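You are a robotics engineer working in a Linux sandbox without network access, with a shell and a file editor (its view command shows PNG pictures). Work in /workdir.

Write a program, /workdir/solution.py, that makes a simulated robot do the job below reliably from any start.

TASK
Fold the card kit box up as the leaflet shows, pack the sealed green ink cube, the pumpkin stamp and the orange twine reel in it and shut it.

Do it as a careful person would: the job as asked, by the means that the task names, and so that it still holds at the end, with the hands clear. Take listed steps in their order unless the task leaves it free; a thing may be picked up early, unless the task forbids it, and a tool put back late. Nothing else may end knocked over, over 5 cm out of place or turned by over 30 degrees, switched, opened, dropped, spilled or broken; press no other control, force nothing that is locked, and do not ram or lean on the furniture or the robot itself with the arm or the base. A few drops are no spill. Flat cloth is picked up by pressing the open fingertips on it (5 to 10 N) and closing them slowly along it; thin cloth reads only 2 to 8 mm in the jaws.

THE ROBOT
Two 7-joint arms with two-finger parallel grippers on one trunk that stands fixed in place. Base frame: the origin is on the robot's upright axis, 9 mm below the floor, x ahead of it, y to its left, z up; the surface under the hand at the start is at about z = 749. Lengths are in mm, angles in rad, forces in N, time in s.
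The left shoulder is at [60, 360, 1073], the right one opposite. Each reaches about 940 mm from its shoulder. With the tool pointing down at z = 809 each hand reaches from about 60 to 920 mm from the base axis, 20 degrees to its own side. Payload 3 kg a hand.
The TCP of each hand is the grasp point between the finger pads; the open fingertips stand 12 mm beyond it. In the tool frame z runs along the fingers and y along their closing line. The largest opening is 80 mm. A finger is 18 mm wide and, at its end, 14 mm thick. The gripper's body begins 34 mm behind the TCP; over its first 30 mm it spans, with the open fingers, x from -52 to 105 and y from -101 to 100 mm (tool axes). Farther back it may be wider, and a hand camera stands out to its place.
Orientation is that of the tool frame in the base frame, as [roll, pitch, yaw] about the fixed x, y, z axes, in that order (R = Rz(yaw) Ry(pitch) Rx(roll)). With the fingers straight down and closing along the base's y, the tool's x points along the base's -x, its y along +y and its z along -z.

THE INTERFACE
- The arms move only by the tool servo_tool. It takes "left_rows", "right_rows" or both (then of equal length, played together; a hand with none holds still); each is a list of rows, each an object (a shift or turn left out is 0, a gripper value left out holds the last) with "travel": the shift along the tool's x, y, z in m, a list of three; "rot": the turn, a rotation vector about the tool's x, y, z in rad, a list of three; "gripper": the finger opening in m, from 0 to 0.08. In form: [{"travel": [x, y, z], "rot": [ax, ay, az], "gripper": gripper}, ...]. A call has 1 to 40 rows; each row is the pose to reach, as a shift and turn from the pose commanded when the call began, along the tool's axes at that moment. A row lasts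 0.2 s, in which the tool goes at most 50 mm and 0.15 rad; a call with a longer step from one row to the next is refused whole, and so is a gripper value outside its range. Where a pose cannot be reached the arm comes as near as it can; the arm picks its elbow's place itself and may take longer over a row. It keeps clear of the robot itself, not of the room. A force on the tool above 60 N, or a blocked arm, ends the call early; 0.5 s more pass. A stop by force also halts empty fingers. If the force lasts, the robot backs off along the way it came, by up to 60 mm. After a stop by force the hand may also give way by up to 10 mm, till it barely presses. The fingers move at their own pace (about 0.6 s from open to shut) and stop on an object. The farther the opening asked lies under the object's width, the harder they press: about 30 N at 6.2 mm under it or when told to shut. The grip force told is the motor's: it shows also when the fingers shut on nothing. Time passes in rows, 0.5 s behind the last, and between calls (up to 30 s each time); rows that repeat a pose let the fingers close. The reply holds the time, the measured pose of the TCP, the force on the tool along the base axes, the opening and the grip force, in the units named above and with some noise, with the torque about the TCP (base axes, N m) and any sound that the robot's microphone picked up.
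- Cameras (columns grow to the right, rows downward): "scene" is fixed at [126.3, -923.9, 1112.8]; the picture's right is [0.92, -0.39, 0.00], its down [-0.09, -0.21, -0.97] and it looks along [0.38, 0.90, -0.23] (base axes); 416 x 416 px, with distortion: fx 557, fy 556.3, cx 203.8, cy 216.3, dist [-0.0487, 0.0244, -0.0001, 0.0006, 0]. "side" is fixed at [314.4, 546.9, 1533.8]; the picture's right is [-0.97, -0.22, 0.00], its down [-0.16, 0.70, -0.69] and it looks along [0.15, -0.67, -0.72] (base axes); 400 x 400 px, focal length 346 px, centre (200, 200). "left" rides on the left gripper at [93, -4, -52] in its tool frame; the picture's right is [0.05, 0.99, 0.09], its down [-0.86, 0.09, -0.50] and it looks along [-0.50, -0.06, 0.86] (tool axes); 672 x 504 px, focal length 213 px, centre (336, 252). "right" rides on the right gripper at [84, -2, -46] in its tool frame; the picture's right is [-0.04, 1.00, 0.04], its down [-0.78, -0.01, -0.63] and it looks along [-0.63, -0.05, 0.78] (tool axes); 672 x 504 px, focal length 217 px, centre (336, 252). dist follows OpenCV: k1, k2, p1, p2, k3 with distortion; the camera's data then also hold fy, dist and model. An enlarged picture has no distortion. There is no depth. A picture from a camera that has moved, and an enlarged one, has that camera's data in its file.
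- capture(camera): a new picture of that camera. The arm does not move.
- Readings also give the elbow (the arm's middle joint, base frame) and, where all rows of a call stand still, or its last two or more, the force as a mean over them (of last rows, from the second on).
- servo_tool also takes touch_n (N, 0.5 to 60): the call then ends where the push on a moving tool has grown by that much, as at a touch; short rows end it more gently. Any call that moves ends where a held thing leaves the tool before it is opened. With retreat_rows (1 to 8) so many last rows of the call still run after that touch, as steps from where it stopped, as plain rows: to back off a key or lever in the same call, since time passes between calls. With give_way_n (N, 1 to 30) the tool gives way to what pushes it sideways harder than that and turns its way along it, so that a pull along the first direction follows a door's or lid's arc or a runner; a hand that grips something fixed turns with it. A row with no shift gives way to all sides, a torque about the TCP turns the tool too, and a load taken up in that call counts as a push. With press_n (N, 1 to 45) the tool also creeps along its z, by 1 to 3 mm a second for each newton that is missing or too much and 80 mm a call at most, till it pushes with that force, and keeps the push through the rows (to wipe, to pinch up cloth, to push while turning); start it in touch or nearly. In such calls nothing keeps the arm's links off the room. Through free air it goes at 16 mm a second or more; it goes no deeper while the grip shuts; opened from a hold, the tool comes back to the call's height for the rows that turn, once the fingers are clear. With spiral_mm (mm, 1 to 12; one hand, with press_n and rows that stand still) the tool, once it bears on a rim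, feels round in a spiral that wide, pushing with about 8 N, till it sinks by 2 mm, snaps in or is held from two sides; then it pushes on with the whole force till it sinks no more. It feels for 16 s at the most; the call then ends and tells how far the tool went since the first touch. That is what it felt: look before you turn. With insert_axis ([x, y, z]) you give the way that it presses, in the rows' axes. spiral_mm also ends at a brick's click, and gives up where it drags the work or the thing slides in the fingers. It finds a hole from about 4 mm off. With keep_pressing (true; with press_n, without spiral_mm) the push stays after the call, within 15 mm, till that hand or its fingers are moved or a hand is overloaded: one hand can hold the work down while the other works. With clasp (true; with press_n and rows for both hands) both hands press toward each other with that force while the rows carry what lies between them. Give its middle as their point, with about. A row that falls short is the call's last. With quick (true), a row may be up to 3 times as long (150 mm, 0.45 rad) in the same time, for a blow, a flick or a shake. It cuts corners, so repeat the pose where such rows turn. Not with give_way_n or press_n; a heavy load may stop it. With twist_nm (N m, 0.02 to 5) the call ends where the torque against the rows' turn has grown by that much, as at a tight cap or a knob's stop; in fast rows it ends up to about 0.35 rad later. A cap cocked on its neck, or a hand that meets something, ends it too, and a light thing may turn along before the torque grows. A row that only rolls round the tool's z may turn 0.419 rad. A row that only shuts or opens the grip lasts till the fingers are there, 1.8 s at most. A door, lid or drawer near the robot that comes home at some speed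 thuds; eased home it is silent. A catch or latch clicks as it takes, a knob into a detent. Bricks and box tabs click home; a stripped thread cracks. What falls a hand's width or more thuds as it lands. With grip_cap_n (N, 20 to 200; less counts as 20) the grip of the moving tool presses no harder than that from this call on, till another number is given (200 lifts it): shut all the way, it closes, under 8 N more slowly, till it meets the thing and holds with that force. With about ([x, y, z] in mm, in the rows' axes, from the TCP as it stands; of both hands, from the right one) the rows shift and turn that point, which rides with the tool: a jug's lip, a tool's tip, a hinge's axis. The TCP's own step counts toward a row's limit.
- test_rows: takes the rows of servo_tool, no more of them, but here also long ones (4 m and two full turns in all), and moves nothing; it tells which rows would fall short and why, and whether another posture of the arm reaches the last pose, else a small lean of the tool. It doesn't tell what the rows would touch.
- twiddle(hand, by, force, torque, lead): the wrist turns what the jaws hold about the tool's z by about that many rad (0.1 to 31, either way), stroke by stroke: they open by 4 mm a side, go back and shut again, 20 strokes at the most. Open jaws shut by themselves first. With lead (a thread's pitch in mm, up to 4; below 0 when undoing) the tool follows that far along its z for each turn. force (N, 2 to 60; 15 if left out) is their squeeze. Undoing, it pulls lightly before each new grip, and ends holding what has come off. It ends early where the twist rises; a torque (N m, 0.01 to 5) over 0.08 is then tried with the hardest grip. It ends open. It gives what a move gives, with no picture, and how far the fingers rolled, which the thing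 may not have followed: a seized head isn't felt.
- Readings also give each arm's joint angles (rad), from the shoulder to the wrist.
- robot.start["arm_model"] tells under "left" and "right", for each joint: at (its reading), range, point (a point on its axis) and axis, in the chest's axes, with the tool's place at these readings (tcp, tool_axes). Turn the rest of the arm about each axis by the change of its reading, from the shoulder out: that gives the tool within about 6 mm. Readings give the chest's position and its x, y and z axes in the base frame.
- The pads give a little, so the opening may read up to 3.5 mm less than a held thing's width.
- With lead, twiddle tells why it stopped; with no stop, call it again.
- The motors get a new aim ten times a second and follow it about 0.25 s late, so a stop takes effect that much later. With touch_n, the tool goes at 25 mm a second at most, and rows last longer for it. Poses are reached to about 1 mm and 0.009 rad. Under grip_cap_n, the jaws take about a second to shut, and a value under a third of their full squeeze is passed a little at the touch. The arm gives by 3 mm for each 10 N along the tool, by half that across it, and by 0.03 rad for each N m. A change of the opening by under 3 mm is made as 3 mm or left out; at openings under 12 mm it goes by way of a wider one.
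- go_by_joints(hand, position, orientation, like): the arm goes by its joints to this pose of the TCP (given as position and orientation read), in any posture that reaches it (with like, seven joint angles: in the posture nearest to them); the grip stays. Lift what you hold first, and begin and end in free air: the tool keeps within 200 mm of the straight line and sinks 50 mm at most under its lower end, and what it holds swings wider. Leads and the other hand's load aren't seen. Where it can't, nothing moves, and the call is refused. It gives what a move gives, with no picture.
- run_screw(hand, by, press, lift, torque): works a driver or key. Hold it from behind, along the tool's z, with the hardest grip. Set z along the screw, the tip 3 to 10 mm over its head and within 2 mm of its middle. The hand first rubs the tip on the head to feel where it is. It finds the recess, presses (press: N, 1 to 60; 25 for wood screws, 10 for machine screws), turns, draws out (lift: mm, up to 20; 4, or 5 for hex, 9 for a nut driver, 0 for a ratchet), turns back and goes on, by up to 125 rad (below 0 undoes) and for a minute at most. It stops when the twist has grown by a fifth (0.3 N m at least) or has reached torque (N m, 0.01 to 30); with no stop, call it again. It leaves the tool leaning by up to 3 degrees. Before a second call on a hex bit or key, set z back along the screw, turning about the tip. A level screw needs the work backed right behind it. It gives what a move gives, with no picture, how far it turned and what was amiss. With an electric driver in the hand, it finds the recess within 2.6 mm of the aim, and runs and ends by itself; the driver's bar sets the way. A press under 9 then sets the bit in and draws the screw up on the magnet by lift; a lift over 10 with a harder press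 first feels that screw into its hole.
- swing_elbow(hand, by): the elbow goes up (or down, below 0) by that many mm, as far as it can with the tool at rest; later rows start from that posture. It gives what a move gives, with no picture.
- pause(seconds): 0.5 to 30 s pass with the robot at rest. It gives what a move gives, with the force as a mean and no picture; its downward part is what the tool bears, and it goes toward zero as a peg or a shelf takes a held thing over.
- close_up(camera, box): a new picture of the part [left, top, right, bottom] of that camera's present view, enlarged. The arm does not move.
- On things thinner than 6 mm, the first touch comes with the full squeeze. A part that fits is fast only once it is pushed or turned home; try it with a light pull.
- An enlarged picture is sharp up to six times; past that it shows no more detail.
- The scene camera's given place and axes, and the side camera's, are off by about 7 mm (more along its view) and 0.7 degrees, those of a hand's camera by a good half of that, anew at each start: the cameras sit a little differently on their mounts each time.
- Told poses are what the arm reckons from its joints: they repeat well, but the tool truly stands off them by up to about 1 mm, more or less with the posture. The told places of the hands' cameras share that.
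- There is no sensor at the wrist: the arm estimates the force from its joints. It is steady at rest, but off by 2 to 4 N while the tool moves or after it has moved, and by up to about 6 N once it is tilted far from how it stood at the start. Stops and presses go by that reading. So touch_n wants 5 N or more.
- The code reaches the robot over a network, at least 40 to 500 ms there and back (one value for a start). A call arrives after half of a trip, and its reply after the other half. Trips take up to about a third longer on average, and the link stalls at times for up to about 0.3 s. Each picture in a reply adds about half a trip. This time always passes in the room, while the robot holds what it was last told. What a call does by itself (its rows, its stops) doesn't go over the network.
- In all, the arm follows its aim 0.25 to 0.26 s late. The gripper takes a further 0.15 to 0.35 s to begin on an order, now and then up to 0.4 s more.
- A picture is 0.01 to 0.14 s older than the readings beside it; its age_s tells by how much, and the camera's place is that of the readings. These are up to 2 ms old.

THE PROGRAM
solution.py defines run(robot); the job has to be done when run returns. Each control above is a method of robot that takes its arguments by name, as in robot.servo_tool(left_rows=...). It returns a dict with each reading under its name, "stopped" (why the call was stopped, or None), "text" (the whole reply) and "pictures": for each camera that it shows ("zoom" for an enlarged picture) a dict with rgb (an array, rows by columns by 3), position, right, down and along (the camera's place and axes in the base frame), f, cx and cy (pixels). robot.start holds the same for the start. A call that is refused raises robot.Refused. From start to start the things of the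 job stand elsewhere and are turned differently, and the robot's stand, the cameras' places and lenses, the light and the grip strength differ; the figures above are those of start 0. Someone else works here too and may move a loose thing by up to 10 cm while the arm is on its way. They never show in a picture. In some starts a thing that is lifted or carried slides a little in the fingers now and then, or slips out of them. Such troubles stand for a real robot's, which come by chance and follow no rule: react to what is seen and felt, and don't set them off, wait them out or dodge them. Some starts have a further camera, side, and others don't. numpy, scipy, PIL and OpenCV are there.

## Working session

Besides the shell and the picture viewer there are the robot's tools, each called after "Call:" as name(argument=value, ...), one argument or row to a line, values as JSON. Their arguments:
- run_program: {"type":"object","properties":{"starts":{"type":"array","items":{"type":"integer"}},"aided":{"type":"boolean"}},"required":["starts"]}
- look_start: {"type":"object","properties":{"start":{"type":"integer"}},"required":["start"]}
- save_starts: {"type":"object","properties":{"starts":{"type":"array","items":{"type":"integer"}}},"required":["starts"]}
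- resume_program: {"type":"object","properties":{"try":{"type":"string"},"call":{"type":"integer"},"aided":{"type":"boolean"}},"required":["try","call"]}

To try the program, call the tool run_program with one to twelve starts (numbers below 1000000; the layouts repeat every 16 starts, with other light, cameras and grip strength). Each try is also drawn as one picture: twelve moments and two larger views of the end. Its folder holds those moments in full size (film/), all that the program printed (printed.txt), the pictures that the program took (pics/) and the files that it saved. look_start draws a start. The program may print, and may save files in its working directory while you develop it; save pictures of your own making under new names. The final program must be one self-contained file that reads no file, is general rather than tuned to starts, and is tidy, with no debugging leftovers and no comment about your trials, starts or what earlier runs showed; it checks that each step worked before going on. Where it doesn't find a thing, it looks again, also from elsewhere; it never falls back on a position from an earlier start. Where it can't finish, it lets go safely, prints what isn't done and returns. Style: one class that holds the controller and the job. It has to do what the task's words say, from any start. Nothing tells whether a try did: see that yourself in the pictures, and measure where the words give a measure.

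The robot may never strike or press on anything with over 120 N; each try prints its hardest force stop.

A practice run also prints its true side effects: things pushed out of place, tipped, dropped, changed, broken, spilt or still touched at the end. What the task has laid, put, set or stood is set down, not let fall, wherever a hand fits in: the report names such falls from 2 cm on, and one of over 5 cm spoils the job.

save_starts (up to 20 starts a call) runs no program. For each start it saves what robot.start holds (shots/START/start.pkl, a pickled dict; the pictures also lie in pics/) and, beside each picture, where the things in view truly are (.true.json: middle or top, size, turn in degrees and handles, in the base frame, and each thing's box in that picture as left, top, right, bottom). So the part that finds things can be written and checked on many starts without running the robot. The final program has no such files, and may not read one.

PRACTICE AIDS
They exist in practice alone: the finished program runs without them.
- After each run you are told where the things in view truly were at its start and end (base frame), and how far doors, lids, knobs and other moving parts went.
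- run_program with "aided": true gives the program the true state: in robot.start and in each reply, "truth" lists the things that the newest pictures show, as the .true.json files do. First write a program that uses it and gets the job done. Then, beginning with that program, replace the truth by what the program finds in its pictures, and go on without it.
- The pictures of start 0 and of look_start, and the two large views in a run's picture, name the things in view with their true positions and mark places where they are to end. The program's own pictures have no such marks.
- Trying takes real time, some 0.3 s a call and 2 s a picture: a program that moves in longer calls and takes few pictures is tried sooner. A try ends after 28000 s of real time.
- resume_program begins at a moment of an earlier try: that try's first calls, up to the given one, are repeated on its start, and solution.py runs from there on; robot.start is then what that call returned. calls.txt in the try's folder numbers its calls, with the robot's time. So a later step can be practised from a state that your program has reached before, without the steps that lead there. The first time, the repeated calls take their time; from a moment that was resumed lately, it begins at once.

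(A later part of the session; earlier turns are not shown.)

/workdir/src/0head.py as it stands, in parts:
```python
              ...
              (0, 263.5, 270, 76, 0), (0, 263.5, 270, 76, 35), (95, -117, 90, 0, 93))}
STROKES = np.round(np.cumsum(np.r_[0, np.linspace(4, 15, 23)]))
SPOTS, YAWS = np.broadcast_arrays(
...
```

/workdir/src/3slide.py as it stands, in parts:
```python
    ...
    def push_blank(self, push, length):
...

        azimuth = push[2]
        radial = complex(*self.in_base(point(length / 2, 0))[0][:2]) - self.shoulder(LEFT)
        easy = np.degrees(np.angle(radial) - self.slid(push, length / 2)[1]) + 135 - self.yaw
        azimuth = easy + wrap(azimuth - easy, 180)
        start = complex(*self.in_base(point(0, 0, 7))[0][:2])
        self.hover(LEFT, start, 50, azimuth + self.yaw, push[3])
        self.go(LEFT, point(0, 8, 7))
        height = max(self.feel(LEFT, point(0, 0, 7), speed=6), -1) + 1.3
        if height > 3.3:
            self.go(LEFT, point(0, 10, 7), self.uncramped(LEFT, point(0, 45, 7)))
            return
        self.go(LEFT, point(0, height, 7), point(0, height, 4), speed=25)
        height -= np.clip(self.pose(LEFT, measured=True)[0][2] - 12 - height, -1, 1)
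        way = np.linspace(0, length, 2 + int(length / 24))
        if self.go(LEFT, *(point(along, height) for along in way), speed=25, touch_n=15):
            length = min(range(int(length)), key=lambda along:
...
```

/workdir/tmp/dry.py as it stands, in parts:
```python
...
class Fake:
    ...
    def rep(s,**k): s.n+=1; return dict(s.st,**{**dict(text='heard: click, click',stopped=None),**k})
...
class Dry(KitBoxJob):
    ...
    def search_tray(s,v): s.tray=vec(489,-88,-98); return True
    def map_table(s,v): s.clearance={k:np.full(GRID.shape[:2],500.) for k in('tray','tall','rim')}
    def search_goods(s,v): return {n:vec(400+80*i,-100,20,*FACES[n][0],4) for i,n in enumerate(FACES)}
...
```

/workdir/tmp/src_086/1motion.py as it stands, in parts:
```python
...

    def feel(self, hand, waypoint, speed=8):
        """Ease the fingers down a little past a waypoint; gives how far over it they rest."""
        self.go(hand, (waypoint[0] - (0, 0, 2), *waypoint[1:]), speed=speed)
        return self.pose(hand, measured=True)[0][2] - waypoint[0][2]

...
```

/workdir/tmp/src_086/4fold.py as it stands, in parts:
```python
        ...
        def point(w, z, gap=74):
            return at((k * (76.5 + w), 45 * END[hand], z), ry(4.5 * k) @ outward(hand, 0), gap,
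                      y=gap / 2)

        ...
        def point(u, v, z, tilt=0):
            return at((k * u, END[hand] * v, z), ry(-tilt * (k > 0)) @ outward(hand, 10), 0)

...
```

```bash
cd /workdir/tmp; cat > e.py <<'E'
from ed import *
rep("def feel(self, hand, waypoint, speed=8):","def feel(self, hand, waypoint, speed=8, **options):")
rep("*waypoint[1:]), speed=speed)","*waypoint[1:]), speed=speed, **options)")
rep("point(0, 0, 7), speed=6)","point(0, 0, 7), speed=3, touch_n=14)")
rep("""STROKES = np.round""","""
# The lengths that a push may have, the grid of poses on which pushes are planned, and the
# effort at which a pose counts as a dead end.
STROKES = np.round""")
E
python3 e.py; sed -i "s/for k in('tray','tall','rim')}/for k in('tray','tall','rim','things')}/" dry.py; cd ..; ./mk fails=9; awk 'length>100{print FILENAME": "FNR}' src/[0-8]*.py; cat src/4fold.py src/6shut.py
```

```text
dry 525,130: 809 s, 436 calls; lay_out:830 noik 0 left; roll_inner_wall:1007 hands 3 ; release:335 hands 1 ; fold_lid_rims:1153 hands 3 ; raise_lid:1180 elbow -591 ; lower_lid:1437 arms -6 j6-j7
    # ------------------------------------------------------------------ folding

    def hold_floor(self, hand, newtons, v=40):
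        """Pin the blank to the table, v from its floor's middle toward the hand's own end."""
        axes = outward(hand, 12)
        self.go(hand, at((0, v * END[hand], 70), axes, 60))
        self.press(hand, at((0, v * END[hand], CARD + 1.8), axes), newtons)

    def hold_wall(self, newtons, lean=18):
        """Pin the box to the table with the right hand on top of its front wall."""
        axes = outward(RIGHT, lean)
        self.go(RIGHT, at((0, -68, 75), axes, 70, x=-3))
        self.press(RIGHT, at((0, -68, 44.5), axes, x=-2.5), newtons)

    @staticmethod
    def arc(point, centre, radius, lift, angles):
        return [point(centre + radius * cos(a), lift + radius * sin(a)) for a in angles]

    def pry(self, hand, point, length, angle, newtons=16):
        """Lift a panel that lies at a low angle by a pad's friction on its edge.

        point(w, z) puts the pad's lower corner w from the crease.  A short lift leaves the edge
        higher on the pad for the full one, after which the pad ends low before the raised edge.
        Gives how far the crease gave way to the push.
        """
        self.go(hand, point(length + 7, 60), speed=240)
        away = point(length + 8, 0)[0] - point(length + 7, 0)[0]
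        rise, give = max(-0.3 * away @ self.inward(hand), 0), 0
        for sink in (0.3, 1, 1.7) if angle < 15 else ():
            self.go(hand, point(length + 7, 8))
            height = self.feel(hand, point(length + 7, 0)) - sink
            if height > 2.6:
                raise RuntimeError('a finger came down on the card')
            self.go(hand, point(length + 7, height), point(length + 4, height), speed=15)
            unloaded, depth, lack = self.force(hand), 0, newtons
            while lack > 2 and depth < 12:
                depth += min(5, lack / 2)
                seat = point(length - depth, height - rise * min(depth, 8))
                self.go(hand, seat, speed=15)
                lack = newtons - (self.force(hand) - unloaded) @ away
            give = max(7 - depth, -5)
            down = [point(length + give + 3, z) for z in (9, height + sink + 1, height, height)]
            self.go(hand, point(length - depth - 1, 9), *down, seat, speed=14)
            self.go(hand, *(point(give + (length - 7) * cos(a), length * sin(a))
                            for a in (12, 24, 36, 48)), speed=24, rest=1)
            loaded = self.force(hand)
            self.go(hand, point(length + 3, 20), speed=60)
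            if (loaded - self.force(hand)) @ away > newtons / 4:
                break
        self.go(hand, point(length + 5, 12), point(length + 5, 5), speed=60)
        return give

    def fold_side(self, k):
        """Fold a side up: the near one with the right hand, the far one with the left."""
        def point(w, z, gap=74):
            return at((k * (76.5 + w), 45 * END[hand], z), ry(4.5 * k) @ outward(hand, 0), gap,
                      y=gap / 2)

        hand, holder = (LEFT, RIGHT)[::k]
        name = f'{SIDE[k]} side'
        self.hold_floor(holder, 42)
        give = self.pry(hand, point, 41.5, self.folds[name])
        self.go(hand, *self.arc(point, give, 37, -3, (20, 32, 45, 60)), point(give + 3.5, 29, 50),
                point(give - 12, 27, 50), speed=40, rest=8)
        self.go(hand, point(26, 32, 50), point(28, 70, 50))
        self.release(holder, self.shifted(holder, dz=80))
        self.stand_by({name: 57})
        self.require(name, 45)

    def fold_ears(self, hand):
        """Fold in the two ears at a hand's own end of the box."""
        def point(u, v, z, tilt=0):
            return at((k * u, END[hand] * v, z), ry(-tilt * (k > 0)) @ outward(hand, 10), 0)

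        holder, end = (RIGHT, 'back') if hand == LEFT else (LEFT, 'front')
        names = {k: f'{SIDE[k]} {end} ear' for k in SIDE}
        self.hold_floor(holder, 28)
        for k, name in names.items():
            if self.folds[name] < 45:
                outside = 103 + 40 * cos(self.folds[f'{SIDE[k]} side'])
                self.go(hand, point(outside, 92, 75, 12), point(outside, 92, 22, 12), speed=240)
                self.go(hand, point(95, 100, 22, 6), point(70, 97, 25), point(52, 80, 30),
                        point(49, 63.5, 30), speed=80, rest=8)
                self.go(hand, point(40, 100, 35), point(40, 105, 75))
        self.release(holder, self.shifted(holder, dz=80))
        self.stand_by(dict.fromkeys(names.values(), 59))
        for name in names.values():
            self.require(name, 45)

    def straddle_far_side(self):
        """Pin the floor down with one left finger, the other one outside the far side."""
        axes = ry(-6) @ outward(LEFT, 20)
        self.go(LEFT, at((10, 30, 65), axes, 80, x=8.75, y=-54))
        self.press(LEFT, at((10, 30, CARD), axes, x=8.75, y=-54), 32)

    def pull_far_side(self):
        """Close the left fingers round the one on the floor till the far side stands upright."""
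        position, axes = self.pose(LEFT)
        self.go(LEFT, *((position + axes @ (0, gap / 2 - 40, 0), axes, gap)
                        for gap in range(76, 55, -4)), speed=8, rest=2)

    def crease_front_wall(self):
        """Pry the front's rim up, pinch it and lead the front wall upright without a pull."""
        def point(w, z, lean=5, gap=60):
            return at((-25, -107.5 - w, z), facing(180, 270, lean), gap, y=-gap / 2)

        def held(angle, lean, gap=0):
            return at((-25, -66.5 - 40 * cos(angle), 1.5 + 40 * sin(angle)),
                      facing(180, 270, lean), gap, z=reach)

        slopes = np.cumsum([self.folds[name] for name in ('front wall', 'wall top', 'inner wall')])
        rim = sin(slopes) @ (41, 7, 42)
        low, reach = np.clip(rim - 22, 5, 30), 42
        self.travel(RIGHT, point(56, 90))
        if rim < 12:
            self.pry(RIGHT, point, 49.5, 0, 11)
        self.go(RIGHT, point(53, low), speed=100)
        unloaded = self.force(RIGHT)
        self.go(RIGHT, point(42, max(low, 11)), point(35, max(low, 21)),
                point(27, 29, 10), point(19, 32, 16),
                *(point(13, 30, 20, gap) for gap in (60, 50, 40, 30, 20, 10)), speed=40)
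        self.go(RIGHT, held(2, 20), rest=3, grip_cap_n=20)
        if self.gap(RIGHT) < 1.2:
            raise RuntimeError('the front wall is not between the fingers')
        for angle, lean in ((22, 20), (42, 20), (60, 17), (78, 14), (93, 12), (74, 14), (58, 17)):
            self.go(RIGHT, held(angle, lean), speed=40, rest=10 * (angle > 90))
            pull = (unloaded - self.force(RIGHT)) @ (0, -cos(angle), sin(angle))
            reach = np.clip(reach - 0.45 * pull, 28, 48)
        self.go(RIGHT, held(56, 17), held(56, 17, 40), speed=10, rest=2)
        self.go(RIGHT, self.shifted(RIGHT, 0, -15, 40, 80))

    def roll_inner_wall(self):
        """One right finger holds the near side while the other rolls the wall over the ears.

        On its way it irons the wall's top flat, so that both of the top's creases get bent.
        """
        def point(u, d, z, turn=0, tilt=24, lean=16):
            axes = rz(turn) @ ry(-tilt) @ outward(RIGHT, lean)
            position = at((0, d - 66.5, z), axes, y=-40)[0]
            position[0] = at((u, 0, 0), axes, y=40)[0][0]
            return position, axes, 80

        self.go(RIGHT, point(-114, -90, 100), point(-114, -90, 54), speed=150)
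        self.go(RIGHT, point(-114, -72, 54), point(-114, -34, 57, -10), point(-114, -13, 57, -17),
                speed=60)
        self.go(RIGHT, point(-79, -11, 57, -17), point(-78.5, 0, 56, -12), speed=50)
        self.go(RIGHT, point(-78.5, 7, 52, -9, 22, 15), point(-78, 12, 45, -6, 18, 11),
                point(-78, 15, 37, -4, 14, 8), speed=25, rest=5)
        self.go(RIGHT, point(-78, 26, 38, 0, 11, 6), point(-78, 42, 36, 0, 8, 4), speed=30)

    def lock_inner_wall(self):
        """Straddle the rolled wall, squeeze it flat and push it down till both tabs click."""
        def inner(d, z, turn=90, tilt=0, gap=80):
            return at((2, d - 66.5, z), rz(turn) @ ry(tilt) @ facing(270), gap, y=-gap / 2)

        def astride(z, gap):
            return at((2, -63, z), facing(360), gap)

        self.clicks = 0
        self.hold_floor(LEFT, 22, 160)
        self.go(RIGHT, inner(42, 36, 0, 10), inner(37, 35, 45, 11), inner(30, 34, 90, 9))
        self.go(RIGHT, *(inner(30, 34, gap=gap) for gap in range(80, 31, -4)), rest=2)
        self.go(RIGHT, inner(26, 10, gap=28), speed=30)
        self.release(LEFT, self.shifted(LEFT, dz=80))
        self.origin += rz(self.yaw) @ (0, 8.5, 0)
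        for high, low, grip in ((10, -7, 20), (14, -9, 28), (14, -11, 36)):
            self.go(RIGHT, self.shifted(RIGHT, gap=28), astride(high, 28), speed=30)
            self.go(RIGHT, astride(high, 0), rest=4, grip_cap_n=200)
            self.go(RIGHT, astride(low, 0), speed=12, grip_cap_n=grip)
            self.go(RIGHT, (*self.pose(RIGHT, measured=True), 0), speed=60)
            if self.clicks >= 2:
                break
        self.go(RIGHT, self.shifted(RIGHT, gap=80), rest=3)
        self.go(RIGHT, astride(70, 80))
        if self.clicks < 2:
            raise RuntimeError('the tabs did not click into their slots')

    def fold_front(self):
        """Fold the front wall up, roll the inner wall over the ears and lock it."""
        self.straddle_far_side()
        if self.folds['front wall'] < 38:
            self.crease_front_wall()
        self.pull_far_side()
        self.folds.update({'far side': 88, 'far front ear': 80, 'near side': 56})
        self.locate({'front wall': 43, 'wall top': 22}, hands=[RIGHT])
        self.require('front wall', 30)
        self.roll_inner_wall()
        self.release(LEFT, self.shifted(LEFT, 10, 10, 70))
        self.lock_inner_wall()
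        locked = {'front wall': 90, 'wall top': 80, 'inner wall': 99, 'far side': 88,
                  'near side': 88, 'far front ear': 90, 'near front ear': 90}
        self.folds.update(locked)
        self.stand_by({'front wall': 90, 'far side': 88, 'near side': 88})
        for name in ('front wall', 'far side', 'near side'):
            self.require(name, 78)
        self.locked = locked
        self.folds.update(locked)

    def carry_box(self):
        """If the box is off its work place, slide it there by its front wall."""
        def astride(z, gap):
            return at((0, -63, z), facing(360), gap)

        goal = self.work_place()
        if self.misplacement(complex(*self.origin[:2]), np.radians(self.yaw), goal) < 9:
            return
        self.go(RIGHT, astride(70, 40), astride(22, 40))
        self.go(RIGHT, astride(22, 0), rest=3, grip_cap_n=20)
        if self.gap(RIGHT) < 6:
            raise RuntimeError('the front wall is not between the fingers')
        self.origin[:2], self.yaw = (goal.real, goal.imag), 0
        self.go(RIGHT, self.shifted(RIGHT, dz=1), astride(23, 0), astride(22, 0), speed=100)
        self.go(RIGHT, astride(22, 40), rest=3)
        self.go(RIGHT, astride(70, 40))
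        self.stand_by()

    def tuck_back_ears(self):
        """Bend the back ears far over, so that they rest square and clear of the back wall."""
        def point(angle):
            return at((k * (75 - 44 * sin(angle)), 63.5 + 44 * cos(angle) + 9 * sin(angle), 24),
                      axes)

        axes = outward(LEFT, 10)
        self.carry_box()
        self.hold_wall(28)
        for k in SIDE:
            self.go(LEFT, at((70 * k, 115, 70), axes, 0), at((70 * k, 115, 24), axes))
            self.go(LEFT, *map(point, (70, 90, 110, 130, 145)), speed=60, rest=5)
            self.go(LEFT, point(110), point(80), at((30 * k, 95, 70), axes))
        self.release(RIGHT)
        self.stand_by({'far back ear': 88, 'near back ear': 88})
        for k in SIDE:
            self.require(f'{SIDE[k]} back ear', 72)

    def crease_back_wall(self):
        """Pry the lid's flap up as a handle, and lead the back wall upright and down again."""
        def point(w, z, gap=74, lean=None):
            if lean is None:
                lean = 4.5 if w > 39 else min(4.5, 5.3 - 0.82 * z)
            return at((0, 230.5 + w, z), facing(180, 90, lean), gap, y=gap / 2)

        def held(angle, gap=0):
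            return at((0, give + 66 + 164.5 * cos(angle), 20.5 + 164.5 * sin(angle)), facing(180),
                      gap)

        self.hold_wall(36)
        self.travel(LEFT, point(42, 90), roll=-0.75)
        give = self.pry(LEFT, point, 33.5, self.folds['flap'])
        self.go(LEFT, *self.arc(point, give, 30, -3, (15, 30, 45, 60)), point(give + 2, 22),
                speed=40)
        self.go(LEFT, *(point(give + 2, 22, *step) for step in
                        ((60, -11), (45, -8), (30, -5), (20, -2), (10, 0))), speed=60, rest=1)
        self.go(LEFT, held(0), rest=3, grip_cap_n=20)
        if self.gap(LEFT) < 1.2:
            raise RuntimeError('the flap is not between the fingers')
        self.go(LEFT, *map(held, range(10, 91, 10)), speed=150)
        self.go(LEFT, *map(held, range(80, 9, -10)), speed=150)
        self.go(LEFT, held(1.5), held(1.5, 40), speed=40, rest=3)
        self.go(LEFT, at((0, 245, 70), facing(180), 50))
        self.release(RIGHT)
        self.stand_by({'back wall': 7, 'flap': 37})
        self.require('flap', 18)

    def fold_flap(self):
        """Bend the flap right over, so that it rests square to the lid."""
        def point(w, z):
            return at((0, 230.5 + w, z), outward(LEFT, 10), 50, x=-8.75)

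        self.go(LEFT, point(40, 70), point(40, 9), speed=240)
        self.go(LEFT, point(22, 14), point(3, 21),
                *self.arc(point, 0, 21, 1, (105, 125, 145, 160, 175)), speed=40, rest=5)
        self.go(LEFT, point(-10, 22), point(23, 35), point(30, 70))

    def fold_wing(self, k):
        """Bend a wing only square: it springs half back and later holds the lid by friction."""
        def point(w, z):
            lean = np.clip(max((z - 20) * 0.5, (18 - w) * 0.8), 0, 15)
            return at((k * (73.5 + w), 204, z), ry(4.5 * k) @ outward(LEFT, lean), 74, y=37 * k)

        give = self.pry(LEFT, point, 31.5, self.folds[f'{SIDE[k]} wing'])
        self.go(LEFT, *self.arc(point, give, 28, -3, (15, 30, 45, 60)), point(give + 3, 21),
                point(give - 2, 21), speed=40, rest=2)
        self.go(LEFT, point(28, 28), point(28, 70))

    def fold_lid_rims(self):
        """Fold the flap and the wings in while the right hand pins the lid to the table."""
        axes = outward(RIGHT, 18)
        self.travel(LEFT, self.shifted(LEFT), roll=-0.5)
        self.go(RIGHT, at((0, 128, 75), axes, 60, x=8.75))
        self.press(RIGHT, at((0, 128, CARD), axes, x=8.75), 40)
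        if self.folds['flap'] < 75:
            self.fold_flap()
        for k in SIDE:
            if self.folds[f'{SIDE[k]} wing'] < 32:
                self.fold_wing(k)
        self.go(LEFT, at((0, 240, 100), outward(LEFT, 5)))
        self.release(RIGHT, self.shifted(RIGHT, 0, -10, 90))
        self.stand_by({'back wall': 9, 'flap': 92, 'far wing': 44, 'near wing': 44}, (-70, 150))
        self.require('flap', 75)
        for k in SIDE:
            self.require(f'{SIDE[k]} wing', 32)

    @staticmethod
    def on_lid(wall, lid, d, lean):
        """The left fingertips on the lid's outside, d from its crease, at the given folds."""
        slope = wall + lid
        off = 1.5 + max(0, 17.5 * sin(slope + lean - 180))
        return at((0, 66 + 41 * cos(wall) + d * cos(slope) + off * sin(slope),
                   1.5 + 41 * sin(wall) + d * sin(slope) - off * cos(slope)),
                  outward(LEFT, lean), 70, x=-8.75)

    def raise_lid(self):
        """Push the lid up from behind till the back wall stands, and let it rest open."""
        def point(angle, radius, lean):
            return at((0, 66 + radius * cos(angle), 1.5 + radius * sin(angle)),
                      outward(LEFT, lean), 70, x=-8.75)

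        self.hold_wall(34)
        self.travel(LEFT, point(20, 196, 15), roll=-0.2)
        self.go(LEFT, point(2, 180, 15))
        self.go(LEFT, point(2, 166, 15), point(8, 162, 20), point(20, 160, 28), speed=60)
        self.go(LEFT, *(self.on_lid(*step) for step in (
            (22, 18, 105, 40), (40, 30, 80, 42), (60, 35, 55, 40), (80, 35, 40, 35),
            (97, 30, 35, 30))), speed=80, rest=8)
        self.go(LEFT, self.on_lid(60, 25, 45, 40), self.on_lid(30, 20, 70, 42),
                at((0, 200, 90), outward(LEFT, 25)))
        self.release(RIGHT)
        self.folds['lid'] = 18
        self.stand_by({'back wall': 45})
        self.require('back wall', 30)

    # ------------------------------------------------------------------ shutting

    def lid_opening(self):
        return 180 - self.folds['back wall'] - self.folds['lid']

    def lower_lid(self):
        """Push the lid over with the left palm, squeeze both wings in and lower them in the box."""
        def far(u, opening, lean=0, back=0):
            axes, tilt = ry(lean) @ facing(127), rx(17 - opening)
            tcp = vec(u - (axes @ (8.75, -14, 12))[0], 35, 0)
            tcp[2] = (34 + ((72 if lean else 22, 0, 0) - tcp) @ axes[:, 2]) / axes[2, 2]
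            ridge = vec(0, 66 + back - 123.5 * cos(opening), 43.8 + 123.5 * sin(opening))
            return ridge + tilt @ tcp, tilt @ axes, 0

        def near(u, opening, lean=0):
            return at((-u, 66 - 98 * cos(opening) - 35 * sin(opening),
                       42.5 + 98 * sin(opening) - 35 * cos(opening)),
                      rx(7 - opening / 2) @ facing(180, 180, lean), 20, x=-8.75, y=-24)

        wide, aside = 53, at((-150, -140, 85), facing(215), 20)
        self.carry_box()
        self.hold_wall(25, lean=26)
        self.go(LEFT, (vec(60, 245, 120), facing(127), 0), (vec(116, 235, 90), facing(127), 0))
        self.go(LEFT, (vec(118, 112, 90), facing(127), 0), speed=100)
        self.go(LEFT, far(101, wide), speed=60)
        self.release(RIGHT, self.shifted(RIGHT, -20, -40, 28, 20), aside)
        try:
            self.folds.update({'back wall': 90, 'lid': 35})
            self.locate()
            self.move([far(101, wide)], [near(150, wide), near(104, wide)])
            self.move([far(85, wide)], [near(85, wide)], speed=30)
            for u in (69, 67, 65):
                self.move([far(u, wide, 21)], [near(u + 1, wide, 8)], speed=20)
                if (self.force(LEFT) - self.force(RIGHT))[0] > 16:
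                    break
            for opening in (40, 33, 26):
                self.move([far(u, opening, 21)], [near(u + 1, opening, 8)], speed=25)
                if (self.force(LEFT) + self.force(RIGHT))[2] > 16:
                    self.move([far(u, wide, 21)], [near(u + 1, wide, 8)], speed=40)
                    raise RuntimeError('a wing came down on a wall')
        except RuntimeError:
            self.folds.update({'back wall': 47, 'lid': 25})
            self.move([far(104, wide)], [self.shifted(RIGHT, -40)], speed=40)
            self.go(RIGHT, self.shifted(RIGHT, -30), aside)
            self.go(LEFT, far(104, wide, back=60), (vec(100, 140, 160), facing(127), 0),
                    (vec(80, 240, 160), facing(127), 0), speed=100)
            raise
        self.move([far(97, 26)], [near(100, 26, 8)], speed=30)
        self.go(LEFT, far(97, 23), speed=20)
        self.move([self.shifted(LEFT, 5, 0, 30), self.shifted(LEFT, 0, 100, 40)],
                  [self.shifted(RIGHT, -10, -30, 10), at((-110, -130, 95), facing(225))])
        self.folds.update({'back wall': 88, 'far wing': 88, 'near wing': 88})
        self.stand_by({'lid': 68, 'far wing': 88, 'near wing': 88})
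        if self.lid_opening() > 48:
            raise RuntimeError('the lid sprang open again')

    def tuck_flap(self):
        """Square the box between the hands, guide the flap behind the wall and press the lid."""
        def back(v, z):
            return at((0, v, z), outward(LEFT, 12), 80, x=-8.75)

        def front(v, z):
            return at((0, v, z), outward(RIGHT, 12), 70, x=-8.75)

        self.move([back(110, 80), back(80, 15)], [front(-95, 70), front(-82, 28)])
        self.move([back(74, 15)], [front(-64, 28)], speed=40)
        self.move([back(72, 15)], [front(-60, 28)], speed=20)
        self.origin += rz(self.yaw) @ (0, 6, 0)
        self.go(RIGHT, front(-72, 28), front(-72, 53), front(-54, 53), speed=60)
        self.go(RIGHT, front(-54, 41), speed=40)
        self.go(LEFT, back(75, 20), back(75, 70), self.on_lid(90, 60, 58, 25))
        for lid in (70, 76, 82):
            self.go(LEFT, self.on_lid(90, lid, 58, 25), speed=20)
            if self.force(LEFT)[2] > 22:
                raise RuntimeError('the flap came down on the front wall')
        self.release(RIGHT, self.shifted(RIGHT, 0, -40, 22))
        self.go(LEFT, self.on_lid(90, 94, 58, 25), speed=20, rest=5)
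        self.release(LEFT)
        self.folds['back wall'] = 90
        self.stand_by({'lid': 90, 'far wing': 88, 'near wing': 88, 'flap': 90})

    def shut(self):
        """Bring the wings in, ease the lid nearly down, tuck the flap and check the result."""
        if self.lid_opening() > 48 or min(self.folds['far wing'], self.folds['near wing']) < 70:
            self.lower_lid()
        for lid in (68, 72):
            if self.lid_opening() > 30:
                self.go(LEFT, self.on_lid(90, 25, 58, 25), self.on_lid(90, 38, 58, 25))
                self.go(LEFT, self.on_lid(90, 55, 58, 25), self.on_lid(90, lid, 58, 25), speed=20,
                        rest=10)
                self.go(LEFT, self.on_lid(90, 50, 58, 25), speed=8)
                self.stand_by({'lid': 66})
        self.tuck_flap()
        for name in ('far wing', 'near wing', 'flap'):
            self.require(name, 70)
        if self.lid_opening() > 4:
            raise RuntimeError('the lid does not lie flush')
```

```bash
cd /workdir; ./mk final; python3 -m pyflakes solution.py 2>&1 | head; wc -l solution.py; grep -n -i "truth\|open(\|pickle\|debug\|run0\|start [0-9]" solution.py; cp solution.py tmp/final_088.py
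```

```text
dry 525,130: 809 s, 436 calls; lay_out:830 noik 0 left; roll_inner_wall:1007 hands 3 ; release:335 hands 1 ; fold_lid_rims:1153 hands 3 ; raise_lid:1180 elbow -591 ; lower_lid:1437 arms -6 j6-j7
python3.13: No module named pyflakes
1566 solution.py
```

Call:
run_program(
  starts=[128,129,130,131,132,133,134,135,136,137,138,139],
)

```text
start 128: the program ran to its end; ended at 903 s after 455 calls; force stops 0; side effects: none; picture: runs/088_start128/film.png
truly, at the start (base frame, mm): card kit box middle [541.0, -25.0, 750.0], turned 88.0 degrees; sealed green ink cube middle [331.0, -232.0, 762.0], turned -106.0 degrees; card kit box inside top [539.0, -25.0, 752.0], turned 88.0 degrees; pumpkin stamp middle [395.0, -218.0, 765.0], turned 114.0 degrees; orange twine reel middle [465.0, -275.0, 766.0], turned -67.0 degrees; kit box leaflet middle [838.0, 10.0, 881.0], turned -95.0 degrees; card kit box front wall middle [628.0, -29.0, 750.0], turned to -0.0 degrees (shut 90.0, open 0.0); card kit box wall top middle [652.0, -29.0, 750.0], turned to -0.0 degrees (shut 90.0, open 0.0); card kit box right front ear middle [633.0, 68.0, 750.0], turned to -0.0 degrees (shut 90.0, open 0.0); card kit box inner wall middle [675.0, -30.0, 750.0], turned to 0.0 degrees (shut 90.0, open 0.0); card kit box right side middle [544.0, 72.0, 750.0], turned to 0.0 degrees (shut 90.0, open 0.0); card kit box left front ear middle [626.0, -126.0, 750.0], turned to -0.0 degrees (shut 90.0, open 0.0); kit goods tray middle [404.0, -236.0, 754.0], turned 66.0 degrees; card kit box left side middle [537.0, -122.0, 750.0], turned to 0.0 degrees (shut 90.0, open 0.0); card kit box back wall middle [454.0, -22.0, 750.0], turned to -0.0 degrees (shut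 90.0, open 0.0); card kit box right back ear middle [458.0, 75.0, 750.0], turned to 0.0 degrees (shut 90.0, open 0.0)
truly, at the end (base frame, mm): card kit box middle [528.0, 147.0, 750.0], turned -9.0 degrees; sealed green ink cube middle [532.0, 174.0, 761.0], turned -98.0 degrees; card kit box inside top [528.0, 149.0, 752.0], turned -9.0 degrees; pumpkin stamp middle [492.0, 144.0, 764.0], turned 170.0 degrees; orange twine reel middle [565.0, 137.0, 765.0], turned -132.0 degrees; card kit box wall top middle [518.0, 84.0, 792.0], turned to 81.0 degrees (shut 90.0, open 0.0); card kit box lid flap middle [519.0, 93.0, 776.0], turned to 92.6 degrees (shut 90.0, open 0.0); card kit box inner wall middle [519.0, 88.0, 772.0], turned to 97.9 degrees (shut 90.0, open 0.0); card kit box front wall middle [518.0, 81.0, 771.0], turned to 89.3 degrees (shut 90.0, open 0.0); card kit box lid middle [529.0, 153.0, 791.0], turned to 91.6 degrees (shut 90.0, open 0.0); card kit box left front ear middle [467.0, 92.0, 771.0], turned to 89.5 degrees (shut 90.0, open 0.0); card kit box right front ear middle [569.0, 77.0, 771.0], turned to 89.5 degrees (shut 90.0, open 0.0); card kit box left lid wing middle [456.0, 162.0, 776.0], turned to 87.0 degrees (shut 90.0, open 0.0); card kit box right lid wing middle [600.0, 140.0, 776.0], turned to 87.0 degrees (shut 90.0, open 0.0); card kit box left side middle [452.0, 159.0, 771.0], turned to 88.9 degrees (shut 90.0, open 0.0); card kit box right side middle [604.0, 135.0, 771.0], turned to 88.9 degrees (shut 90.0, open 0.0)
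truly, parts that move: card kit box front wall turns from 90 (shut) to 0 (open) degrees: -0 at the start, -0 to 90.7 on the way, 89.3 at the end; card kit box wall top turns from 90 (shut) to 0 (open) degrees: -0 at the start, -0.5 to 98.3 on the way, 81 at the end; card kit box right front ear turns from 90 (shut) to 0 (open) degrees: -0 at the start, -0 to 113 on the way, 89.5 at the end; card kit box inner wall turns from 90 (shut) to 0 (open) degrees: 0 at the start, -10.3 to 108 on the way, 97.9 at the end; card kit box right side turns from 90 (shut) to 0 (open) degrees: 0 at the start, 0 to 113.6 on the way, 88.9 at the end; card kit box left front ear turns from 90 (shut) to 0 (open) degrees: -0 at the start, -0 to 113.7 on the way, 89.5 at the end; card kit box left side turns from 90 (shut) to 0 (open) degrees: 0 at the start, 0 to 115.3 on the way, 88.9 at the end; card kit box back wall turns from 90 (shut) to 0 (open) degrees: -0 at the start, -0.3 to 90.7 on the way, 88.1 at the end
pack: the twine reel is no longer where it was seen
The box is folded, packed and shut.

start 129: the program ran to its end; ended at 678 s after 425 calls; force stops 0; side effects: none; picture: runs/088_start129/film.png
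truly, at the start (base frame, mm): card kit box middle [438.0, 200.0, 737.0], turned 0.0 degrees; sealed green ink cube middle [403.0, -104.0, 750.0], turned -125.0 degrees; card kit box inside top [438.0, 202.0, 738.0], turned 0.0 degrees; pumpkin stamp middle [492.0, -105.0, 751.0], turned 155.0 degrees; orange twine reel middle [568.0, -84.0, 752.0], turned -177.0 degrees; card kit box right side middle [535.0, 199.0, 737.0], turned to 0.0 degrees (shut 90.0, open 0.0); card kit box right back ear middle [535.0, 286.0, 737.0], turned to 0.0 degrees (shut 90.0, open 0.0); card kit box right front ear middle [535.0, 111.0, 737.0], turned to -0.0 degrees (shut 90.0, open 0.0); kit goods tray middle [489.0, -88.0, 741.0], turned -98.0 degrees; card kit box back wall middle [438.0, 287.0, 737.0], turned to -0.0 degrees (shut 90.0, open 0.0); card kit box right lid wing middle [526.0, 371.0, 737.0], turned to 0.0 degrees (shut 90.0, open 0.0); card kit box front wall middle [438.0, 113.0, 737.0], turned to -0.0 degrees (shut 90.0, open 0.0); kit box leaflet middle [839.0, 225.0, 868.0], turned -72.0 degrees; card kit box wall top middle [438.0, 89.0, 737.0], turned to -0.0 degrees (shut 90.0, open 0.0); card kit box inner wall middle [437.0, 65.0, 737.0], turned to 0.0 degrees (shut 90.0, open 0.0); card kit box lid middle [439.0, 369.0, 737.0], turned to -0.0 degrees (shut 90.0, open 0.0)
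truly, at the end (base frame, mm): card kit box middle [485.0, 135.0, 737.0], turned -9.0 degrees; sealed green ink cube middle [489.0, 160.0, 749.0], turned -99.0 degrees; card kit box inside top [485.0, 136.0, 738.0], turned -9.0 degrees; pumpkin stamp middle [440.0, 131.0, 750.0], turned 171.0 degrees; orange twine reel middle [523.0, 121.0, 751.0], turned 108.0 degrees; card kit box wall top middle [475.0, 72.0, 779.0], turned to 80.0 degrees (shut 90.0, open 0.0); card kit box lid flap middle [476.0, 79.0, 763.0], turned to 91.5 degrees (shut 90.0, open 0.0); card kit box inner wall middle [476.0, 76.0, 759.0], turned to 98.9 degrees (shut 90.0, open 0.0); card kit box front wall middle [475.0, 69.0, 758.0], turned to 89.4 degrees (shut 90.0, open 0.0); card kit box lid middle [486.0, 139.0, 779.0], turned to 88.8 degrees (shut 90.0, open 0.0); card kit box left front ear middle [425.0, 80.0, 758.0], turned to 89.5 degrees (shut 90.0, open 0.0); card kit box right front ear middle [526.0, 64.0, 758.0], turned to 89.5 degrees (shut 90.0, open 0.0); card kit box left lid wing middle [414.0, 148.0, 763.0], turned to 87.0 degrees (shut 90.0, open 0.0); card kit box right lid wing middle [557.0, 125.0, 763.0], turned to 87.0 degrees (shut 90.0, open 0.0); card kit box left side middle [409.0, 147.0, 758.0], turned to 88.8 degrees (shut 90.0, open 0.0); card kit box right side middle [561.0, 123.0, 758.0], turned to 88.8 degrees (shut 90.0, open 0.0)
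truly, parts that move: card kit box right side turns from 90 (shut) to 0 (open) degrees: 0 at the start, 0 to 115 on the way, 88.8 at the end; card kit box right back ear turns from 90 (shut) to 0 (open) degrees: 0 at the start, 0 to 161.6 on the way, 90 at the end; card kit box right front ear turns from 90 (shut) to 0 (open) degrees: -0 at the start, -0 to 113 on the way, 89.5 at the end; card kit box back wall turns from 90 (shut) to 0 (open) degrees: -0 at the start, -0.3 to 90.8 on the way, 90.6 at the end; card kit box right lid wing turns from 90 (shut) to 0 (open) degrees: 0 at the start, 0 to 91.4 on the way, 87 at the end; card kit box front wall turns from 90 (shut) to 0 (open) degrees: -0 at the start, -0 to 90.8 on the way, 89.4 at the end; card kit box wall top turns from 90 (shut) to 0 (open) degrees: -0 at the start, -0 to 97.6 on the way, 80 at the end; card kit box inner wall turns from 90 (shut) to 0 (open) degrees: 0 at the start, -9.9 to 108.2 on the way, 98.9 at the end
The box is folded, packed and shut.

start 130: the program ran to its end; ended at 920 s after 460 calls; force stops 0; side effects: none; picture: runs/088_start130/film.png
truly, at the start (base frame, mm): card kit box middle [652.0, 197.0, 743.0], turned 97.0 degrees; sealed green ink cube middle [655.0, -103.0, 756.0], turned 58.0 degrees; card kit box inside top [651.0, 197.0, 744.0], turned 97.0 degrees; pumpkin stamp middle [566.0, -135.0, 757.0], turned -66.0 degrees; orange twine reel middle [509.0, -125.0, 758.0], turned -23.0 degrees; card kit box right side middle [640.0, 293.0, 743.0], turned to 0.0 degrees (shut 90.0, open 0.0); card kit box right back ear middle [554.0, 282.0, 743.0], turned to 0.0 degrees (shut 90.0, open 0.0); card kit box right front ear middle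 [728.0, 304.0, 743.0], turned to -0.0 degrees (shut 90.0, open 0.0); card kit box back wall middle [566.0, 186.0, 743.0], turned to -0.0 degrees (shut 90.0, open 0.0); kit goods tray middle [588.0, -132.0, 747.0], turned -81.0 degrees; card kit box front wall middle [739.0, 208.0, 743.0], turned to -0.0 degrees (shut 90.0, open 0.0); card kit box right lid wing middle [471.0, 261.0, 743.0], turned to 0.0 degrees (shut 90.0, open 0.0); card kit box wall top middle [763.0, 211.0, 743.0], turned to -0.0 degrees (shut 90.0, open 0.0); card kit box lid middle [485.0, 175.0, 743.0], turned to -0.0 degrees (shut 90.0, open 0.0); card kit box inner wall middle [786.0, 214.0, 743.0], turned to 0.0 degrees (shut 90.0, open 0.0); card kit box left side middle [665.0, 100.0, 743.0], turned to 0.0 degrees (shut 90.0, open 0.0)
truly, at the end (base frame, mm): card kit box middle [525.0, 138.0, 743.0], turned -8.0 degrees; sealed green ink cube middle [529.0, 163.0, 754.0], turned 83.0 degrees; card kit box inside top [525.0, 139.0, 744.0], turned -8.0 degrees; pumpkin stamp middle [488.0, 133.0, 756.0], turned -11.0 degrees; orange twine reel middle [562.0, 127.0, 757.0], turned -92.0 degrees; card kit box wall top middle [517.0, 75.0, 784.0], turned to 80.8 degrees (shut 90.0, open 0.0); card kit box lid flap middle [518.0, 82.0, 769.0], turned to 92.9 degrees (shut 90.0, open 0.0); card kit box inner wall middle [517.0, 78.0, 764.0], turned to 98.1 degrees (shut 90.0, open 0.0); card kit box front wall middle [516.0, 71.0, 763.0], turned to 89.3 degrees (shut 90.0, open 0.0); card kit box lid middle [526.0, 142.0, 784.0], turned to 88.9 degrees (shut 90.0, open 0.0); card kit box right front ear middle [567.0, 68.0, 764.0], turned to 89.5 degrees (shut 90.0, open 0.0); card kit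 box left front ear middle [466.0, 82.0, 764.0], turned to 89.5 degrees (shut 90.0, open 0.0); card kit box right lid wing middle [597.0, 130.0, 769.0], turned to 87.0 degrees (shut 90.0, open 0.0); card kit box left lid wing middle [453.0, 149.0, 769.0], turned to 87.0 degrees (shut 90.0, open 0.0); card kit box right side middle [601.0, 127.0, 763.0], turned to 88.8 degrees (shut 90.0, open 0.0); card kit box left side middle [449.0, 148.0, 763.0], turned to 88.8 degrees (shut 90.0, open 0.0)
truly, parts that move: card kit box right side turns from 90 (shut) to 0 (open) degrees: 0 at the start, 0 to 115 on the way, 88.8 at the end; card kit box right back ear turns from 90 (shut) to 0 (open) degrees: 0 at the start, 0 to 161.4 on the way, 90 at the end; card kit box right front ear turns from 90 (shut) to 0 (open) degrees: -0 at the start, -0 to 113.9 on the way, 89.5 at the end; card kit box back wall turns from 90 (shut) to 0 (open) degrees: -0 at the start, -0.3 to 90.7 on the way, 90.6 at the end; card kit box front wall turns from 90 (shut) to 0 (open) degrees: -0 at the start, -0 to 90.8 on the way, 89.3 at the end; card kit box right lid wing turns from 90 (shut) to 0 (open) degrees: 0 at the start, 0 to 95.2 on the way, 87 at the end; card kit box wall top turns from 90 (shut) to 0 (open) degrees: -0 at the start, -0.5 to 97.3 on the way, 80.8 at the end; card kit box lid turns from 90 (shut) to 0 (open) degrees: -0 at the start, -0 to 88.9 on the way, 88.9 at the end
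The box is folded, packed and shut.

start 131: the program ran to its end; ended at 760 s after 423 calls; force stops 0; side effects: none; picture: runs/088_start131/film.png
truly, at the start (base frame, mm): card kit box middle [573.0, 139.0, 733.0], turned 60.0 degrees; sealed green ink cube middle [562.0, -179.0, 745.0], turned -72.0 degrees; card kit box inside top [572.0, 140.0, 734.0], turned 60.0 degrees; pumpkin stamp middle [481.0, -129.0, 747.0], turned -140.0 degrees; orange twine reel middle [384.0, -132.0, 748.0], turned 42.0 degrees; card kit box right side middle [622.0, 223.0, 733.0], turned to 0.0 degrees (shut 90.0, open 0.0); card kit box back wall middle [498.0, 184.0, 733.0], turned to -0.0 degrees (shut 90.0, open 0.0); card kit box right back ear middle [548.0, 267.0, 733.0], turned to 0.0 degrees (shut 90.0, open 0.0); card kit box front wall middle [648.0, 95.0, 733.0], turned to -0.0 degrees (shut 90.0, open 0.0); card kit box right front ear middle [699.0, 178.0, 733.0], turned to -0.0 degrees (shut 90.0, open 0.0); card kit box wall top middle [669.0, 83.0, 733.0], turned to -0.0 degrees (shut 90.0, open 0.0); card kit box left side middle [524.0, 56.0, 733.0], turned to 0.0 degrees (shut 90.0, open 0.0); card kit box left back ear middle [449.0, 100.0, 733.0], turned to 0.0 degrees (shut 90.0, open 0.0); card kit box lid middle [427.0, 225.0, 733.0], turned to -0.0 degrees (shut 90.0, open 0.0); card kit box inner wall middle [689.0, 71.0, 733.0], turned to 0.0 degrees (shut 90.0, open 0.0); card kit box right lid wing middle [469.0, 302.0, 733.0], turned to 0.0 degrees (shut 90.0, open 0.0)
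truly, at the end (base frame, mm): card kit box middle [522.0, 146.0, 733.0], turned -8.0 degrees; sealed green ink cube middle [526.0, 174.0, 744.0], turned -7.0 degrees; card kit box inside top [523.0, 148.0, 734.0], turned -8.0 degrees; pumpkin stamp middle [480.0, 140.0, 746.0], turned 172.0 degrees; orange twine reel middle [560.0, 127.0, 747.0], turned -28.0 degrees; card kit box wall top middle [514.0, 83.0, 775.0], turned to 79.7 degrees (shut 90.0, open 0.0); card kit box lid flap middle [515.0, 92.0, 757.0], turned to 92.0 degrees (shut 90.0, open 0.0); card kit box inner wall middle [514.0, 87.0, 755.0], turned to 99.1 degrees (shut 90.0, open 0.0); card kit box front wall middle [513.0, 80.0, 754.0], turned to 89.4 degrees (shut 90.0, open 0.0); card kit box lid middle [523.0, 152.0, 774.0], turned to 91.9 degrees (shut 90.0, open 0.0); card kit box right front ear middle [565.0, 76.0, 754.0], turned to 89.5 degrees (shut 90.0, open 0.0); card kit box left front ear middle [463.0, 90.0, 754.0], turned to 89.5 degrees (shut 90.0, open 0.0); card kit box right lid wing middle [595.0, 140.0, 759.0], turned to 87.1 degrees (shut 90.0, open 0.0); card kit box left lid wing middle [451.0, 159.0, 759.0], turned to 87.1 degrees (shut 90.0, open 0.0); card kit box right side middle [598.0, 136.0, 754.0], turned to 88.9 degrees (shut 90.0, open 0.0); card kit box left side middle [446.0, 156.0, 754.0], turned to 88.9 degrees (shut 90.0, open 0.0)
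truly, parts that move: card kit box right side turns from 90 (shut) to 0 (open) degrees: 0 at the start, 0 to 115 on the way, 88.9 at the end; card kit box back wall turns from 90 (shut) to 0 (open) degrees: -0 at the start, -0.3 to 91.2 on the way, 88.2 at the end; card kit box right back ear turns from 90 (shut) to 0 (open) degrees: 0 at the start, 0 to 163.5 on the way, 91 at the end; card kit box front wall turns from 90 (shut) to 0 (open) degrees: -0 at the start, -0 to 90.9 on the way, 89.4 at the end; card kit box right front ear turns from 90 (shut) to 0 (open) degrees: -0 at the start, -0 to 113.9 on the way, 89.5 at the end; card kit box wall top turns from 90 (shut) to 0 (open) degrees: -0 at the start, -0 to 98 on the way, 79.7 at the end; card kit box left side turns from 90 (shut) to 0 (open) degrees: 0 at the start, 0 to 113.9 on the way, 88.9 at the end; card kit box left back ear turns from 90 (shut) to 0 (open) degrees: 0 at the start, 0 to 160.3 on the way, 91 at the end
pack: the ink cube is no longer where it was seen
The box is folded, packed and shut.

start 132: the program ran to its end; ended at 1488 s after 697 calls; force stops 0; side effects: none; picture: runs/088_start132/film.png
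truly, at the start (base frame, mm): card kit box middle [537.0, 111.0, 732.0], turned 101.0 degrees; sealed green ink cube middle [485.0, -103.0, 746.0], turned -83.0 degrees; card kit box inside top [535.0, 110.0, 733.0], turned 101.0 degrees; pumpkin stamp middle [493.0, -178.0, 746.0], turned -174.0 degrees; orange twine reel middle [526.0, -268.0, 747.0], turned -63.0 degrees; card kit box front wall middle [623.0, 128.0, 732.0], turned to -0.0 degrees (shut 90.0, open 0.0); card kit box wall top middle [646.0, 132.0, 732.0], turned to -0.0 degrees (shut 90.0, open 0.0); card kit box inner wall middle [669.0, 137.0, 732.0], turned to -0.0 degrees (shut 90.0, open 0.0); card kit box right front ear middle [605.0, 223.0, 732.0], turned to -0.0 degrees (shut 90.0, open 0.0); card kit box right side middle [518.0, 206.0, 732.0], turned to 0.0 degrees (shut 90.0, open 0.0); card kit box left front ear middle [643.0, 33.0, 732.0], turned to -0.0 degrees (shut 90.0, open 0.0); kit goods tray middle [502.0, -188.0, 736.0], turned 13.0 degrees; card kit box left side middle [556.0, 15.0, 732.0], turned to 0.0 degrees (shut 90.0, open 0.0); card kit box back wall middle [452.0, 94.0, 732.0], turned to -0.0 degrees (shut 90.0, open 0.0); card kit box right back ear middle [433.0, 189.0, 732.0], turned to 0.0 degrees (shut 90.0, open 0.0); card kit box left back ear middle [471.0, -1.0, 732.0], turned to 0.0 degrees (shut 90.0, open 0.0)
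truly, at the end (base frame, mm): card kit box middle [530.0, 137.0, 732.0], turned -7.0 degrees; sealed green ink cube middle [531.0, 162.0, 745.0], turned -97.0 degrees; card kit box inside top [530.0, 138.0, 733.0], turned -7.0 degrees; pumpkin stamp middle [485.0, 133.0, 745.0], turned 173.0 degrees; orange twine reel middle [568.0, 125.0, 746.0], turned -127.0 degrees; card kit box wall top middle [522.0, 73.0, 773.0], turned to 81.8 degrees (shut 90.0, open 0.0); card kit box lid flap middle [523.0, 81.0, 756.0], turned to 92.7 degrees (shut 90.0, open 0.0); card kit box inner wall middle [522.0, 77.0, 753.0], turned to 97.1 degrees (shut 90.0, open 0.0); card kit box front wall middle [522.0, 70.0, 752.0], turned to 89.3 degrees (shut 90.0, open 0.0); card kit box lid middle [531.0, 141.0, 772.0], turned to 89.6 degrees (shut 90.0, open 0.0); card kit box left front ear middle [471.0, 80.0, 753.0], turned to 89.5 degrees (shut 90.0, open 0.0); card kit box right front ear middle [573.0, 67.0, 753.0], turned to 89.5 degrees (shut 90.0, open 0.0); card kit box left lid wing middle [458.0, 148.0, 757.0], turned to 87.1 degrees (shut 90.0, open 0.0); card kit box right lid wing middle [602.0, 129.0, 757.0], turned to 87.1 degrees (shut 90.0, open 0.0); card kit box left side middle [454.0, 146.0, 752.0], turned to 88.9 degrees (shut 90.0, open 0.0); card kit box right side middle [606.0, 127.0, 752.0], turned to 88.9 degrees (shut 90.0, open 0.0)
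truly, parts that move: card kit box front wall turns from 90 (shut) to 0 (open) degrees: -0 at the start, -0 to 90.8 on the way, 89.3 at the end; card kit box wall top turns from 90 (shut) to 0 (open) degrees: -0 at the start, -0 to 97.9 on the way, 81.8 at the end; card kit box inner wall turns from 90 (shut) to 0 (open) degrees: -0 at the start, -10 to 108.2 on the way, 97.1 at the end; card kit box right front ear turns from 90 (shut) to 0 (open) degrees: -0 at the start, -0 to 111.5 on the way, 89.5 at the end; card kit box right side turns from 90 (shut) to 0 (open) degrees: 0 at the start, 0 to 114.6 on the way, 88.9 at the end; card kit box left front ear turns from 90 (shut) to 0 (open) degrees: -0 at the start, -0 to 112 on the way, 89.5 at the end; card kit box left side turns from 90 (shut) to 0 (open) degrees: 0 at the start, 0 to 117.1 on the way, 88.9 at the end; card kit box back wall turns from 90 (shut) to 0 (open) degrees: -0 at the start, -0.3 to 90.7 on the way, 90.6 at the end
lay_out: the blank did not come to its work place
The box is folded, packed and shut.

start 133: the program ran to its end; ended at 759 s after 460 calls; force stops 0; side effects: none; picture: runs/088_start133/film.png
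truly, at the start (base frame, mm): card kit box middle [417.0, 222.0, 749.0], turned -45.0 degrees; sealed green ink cube middle [459.0, -82.0, 762.0], turned 81.0 degrees; card kit box inside top [418.0, 223.0, 751.0], turned -45.0 degrees; pumpkin stamp middle [539.0, -85.0, 764.0], turned -140.0 degrees; orange twine reel middle [580.0, -126.0, 766.0], turned 133.0 degrees; card kit box back wall middle [478.0, 284.0, 749.0], turned to -0.0 degrees (shut 90.0, open 0.0); card kit box right back ear middle [547.0, 215.0, 749.0], turned to 0.0 degrees (shut 90.0, open 0.0); card kit box right side middle [486.0, 153.0, 749.0], turned to 0.0 degrees (shut 90.0, open 0.0); kit goods tray middle [525.0, -100.0, 753.0], turned 53.0 degrees; card kit box left back ear middle [409.0, 351.0, 749.0], turned to 0.0 degrees (shut 90.0, open 0.0); card kit box left side middle [348.0, 290.0, 749.0], turned to 0.0 degrees (shut 90.0, open 0.0); card kit box lid middle [536.0, 342.0, 749.0], turned to -0.0 degrees (shut 90.0, open 0.0); card kit box front wall middle [355.0, 160.0, 749.0], turned to -0.0 degrees (shut 90.0, open 0.0); card kit box right lid wing middle [600.0, 282.0, 749.0], turned to 0.0 degrees (shut 90.0, open 0.0); card kit box right front ear middle [423.0, 90.0, 749.0], turned to -0.0 degrees (shut 90.0, open 0.0); card kit box wall top middle [339.0, 143.0, 749.0], turned to -0.0 degrees (shut 90.0, open 0.0)
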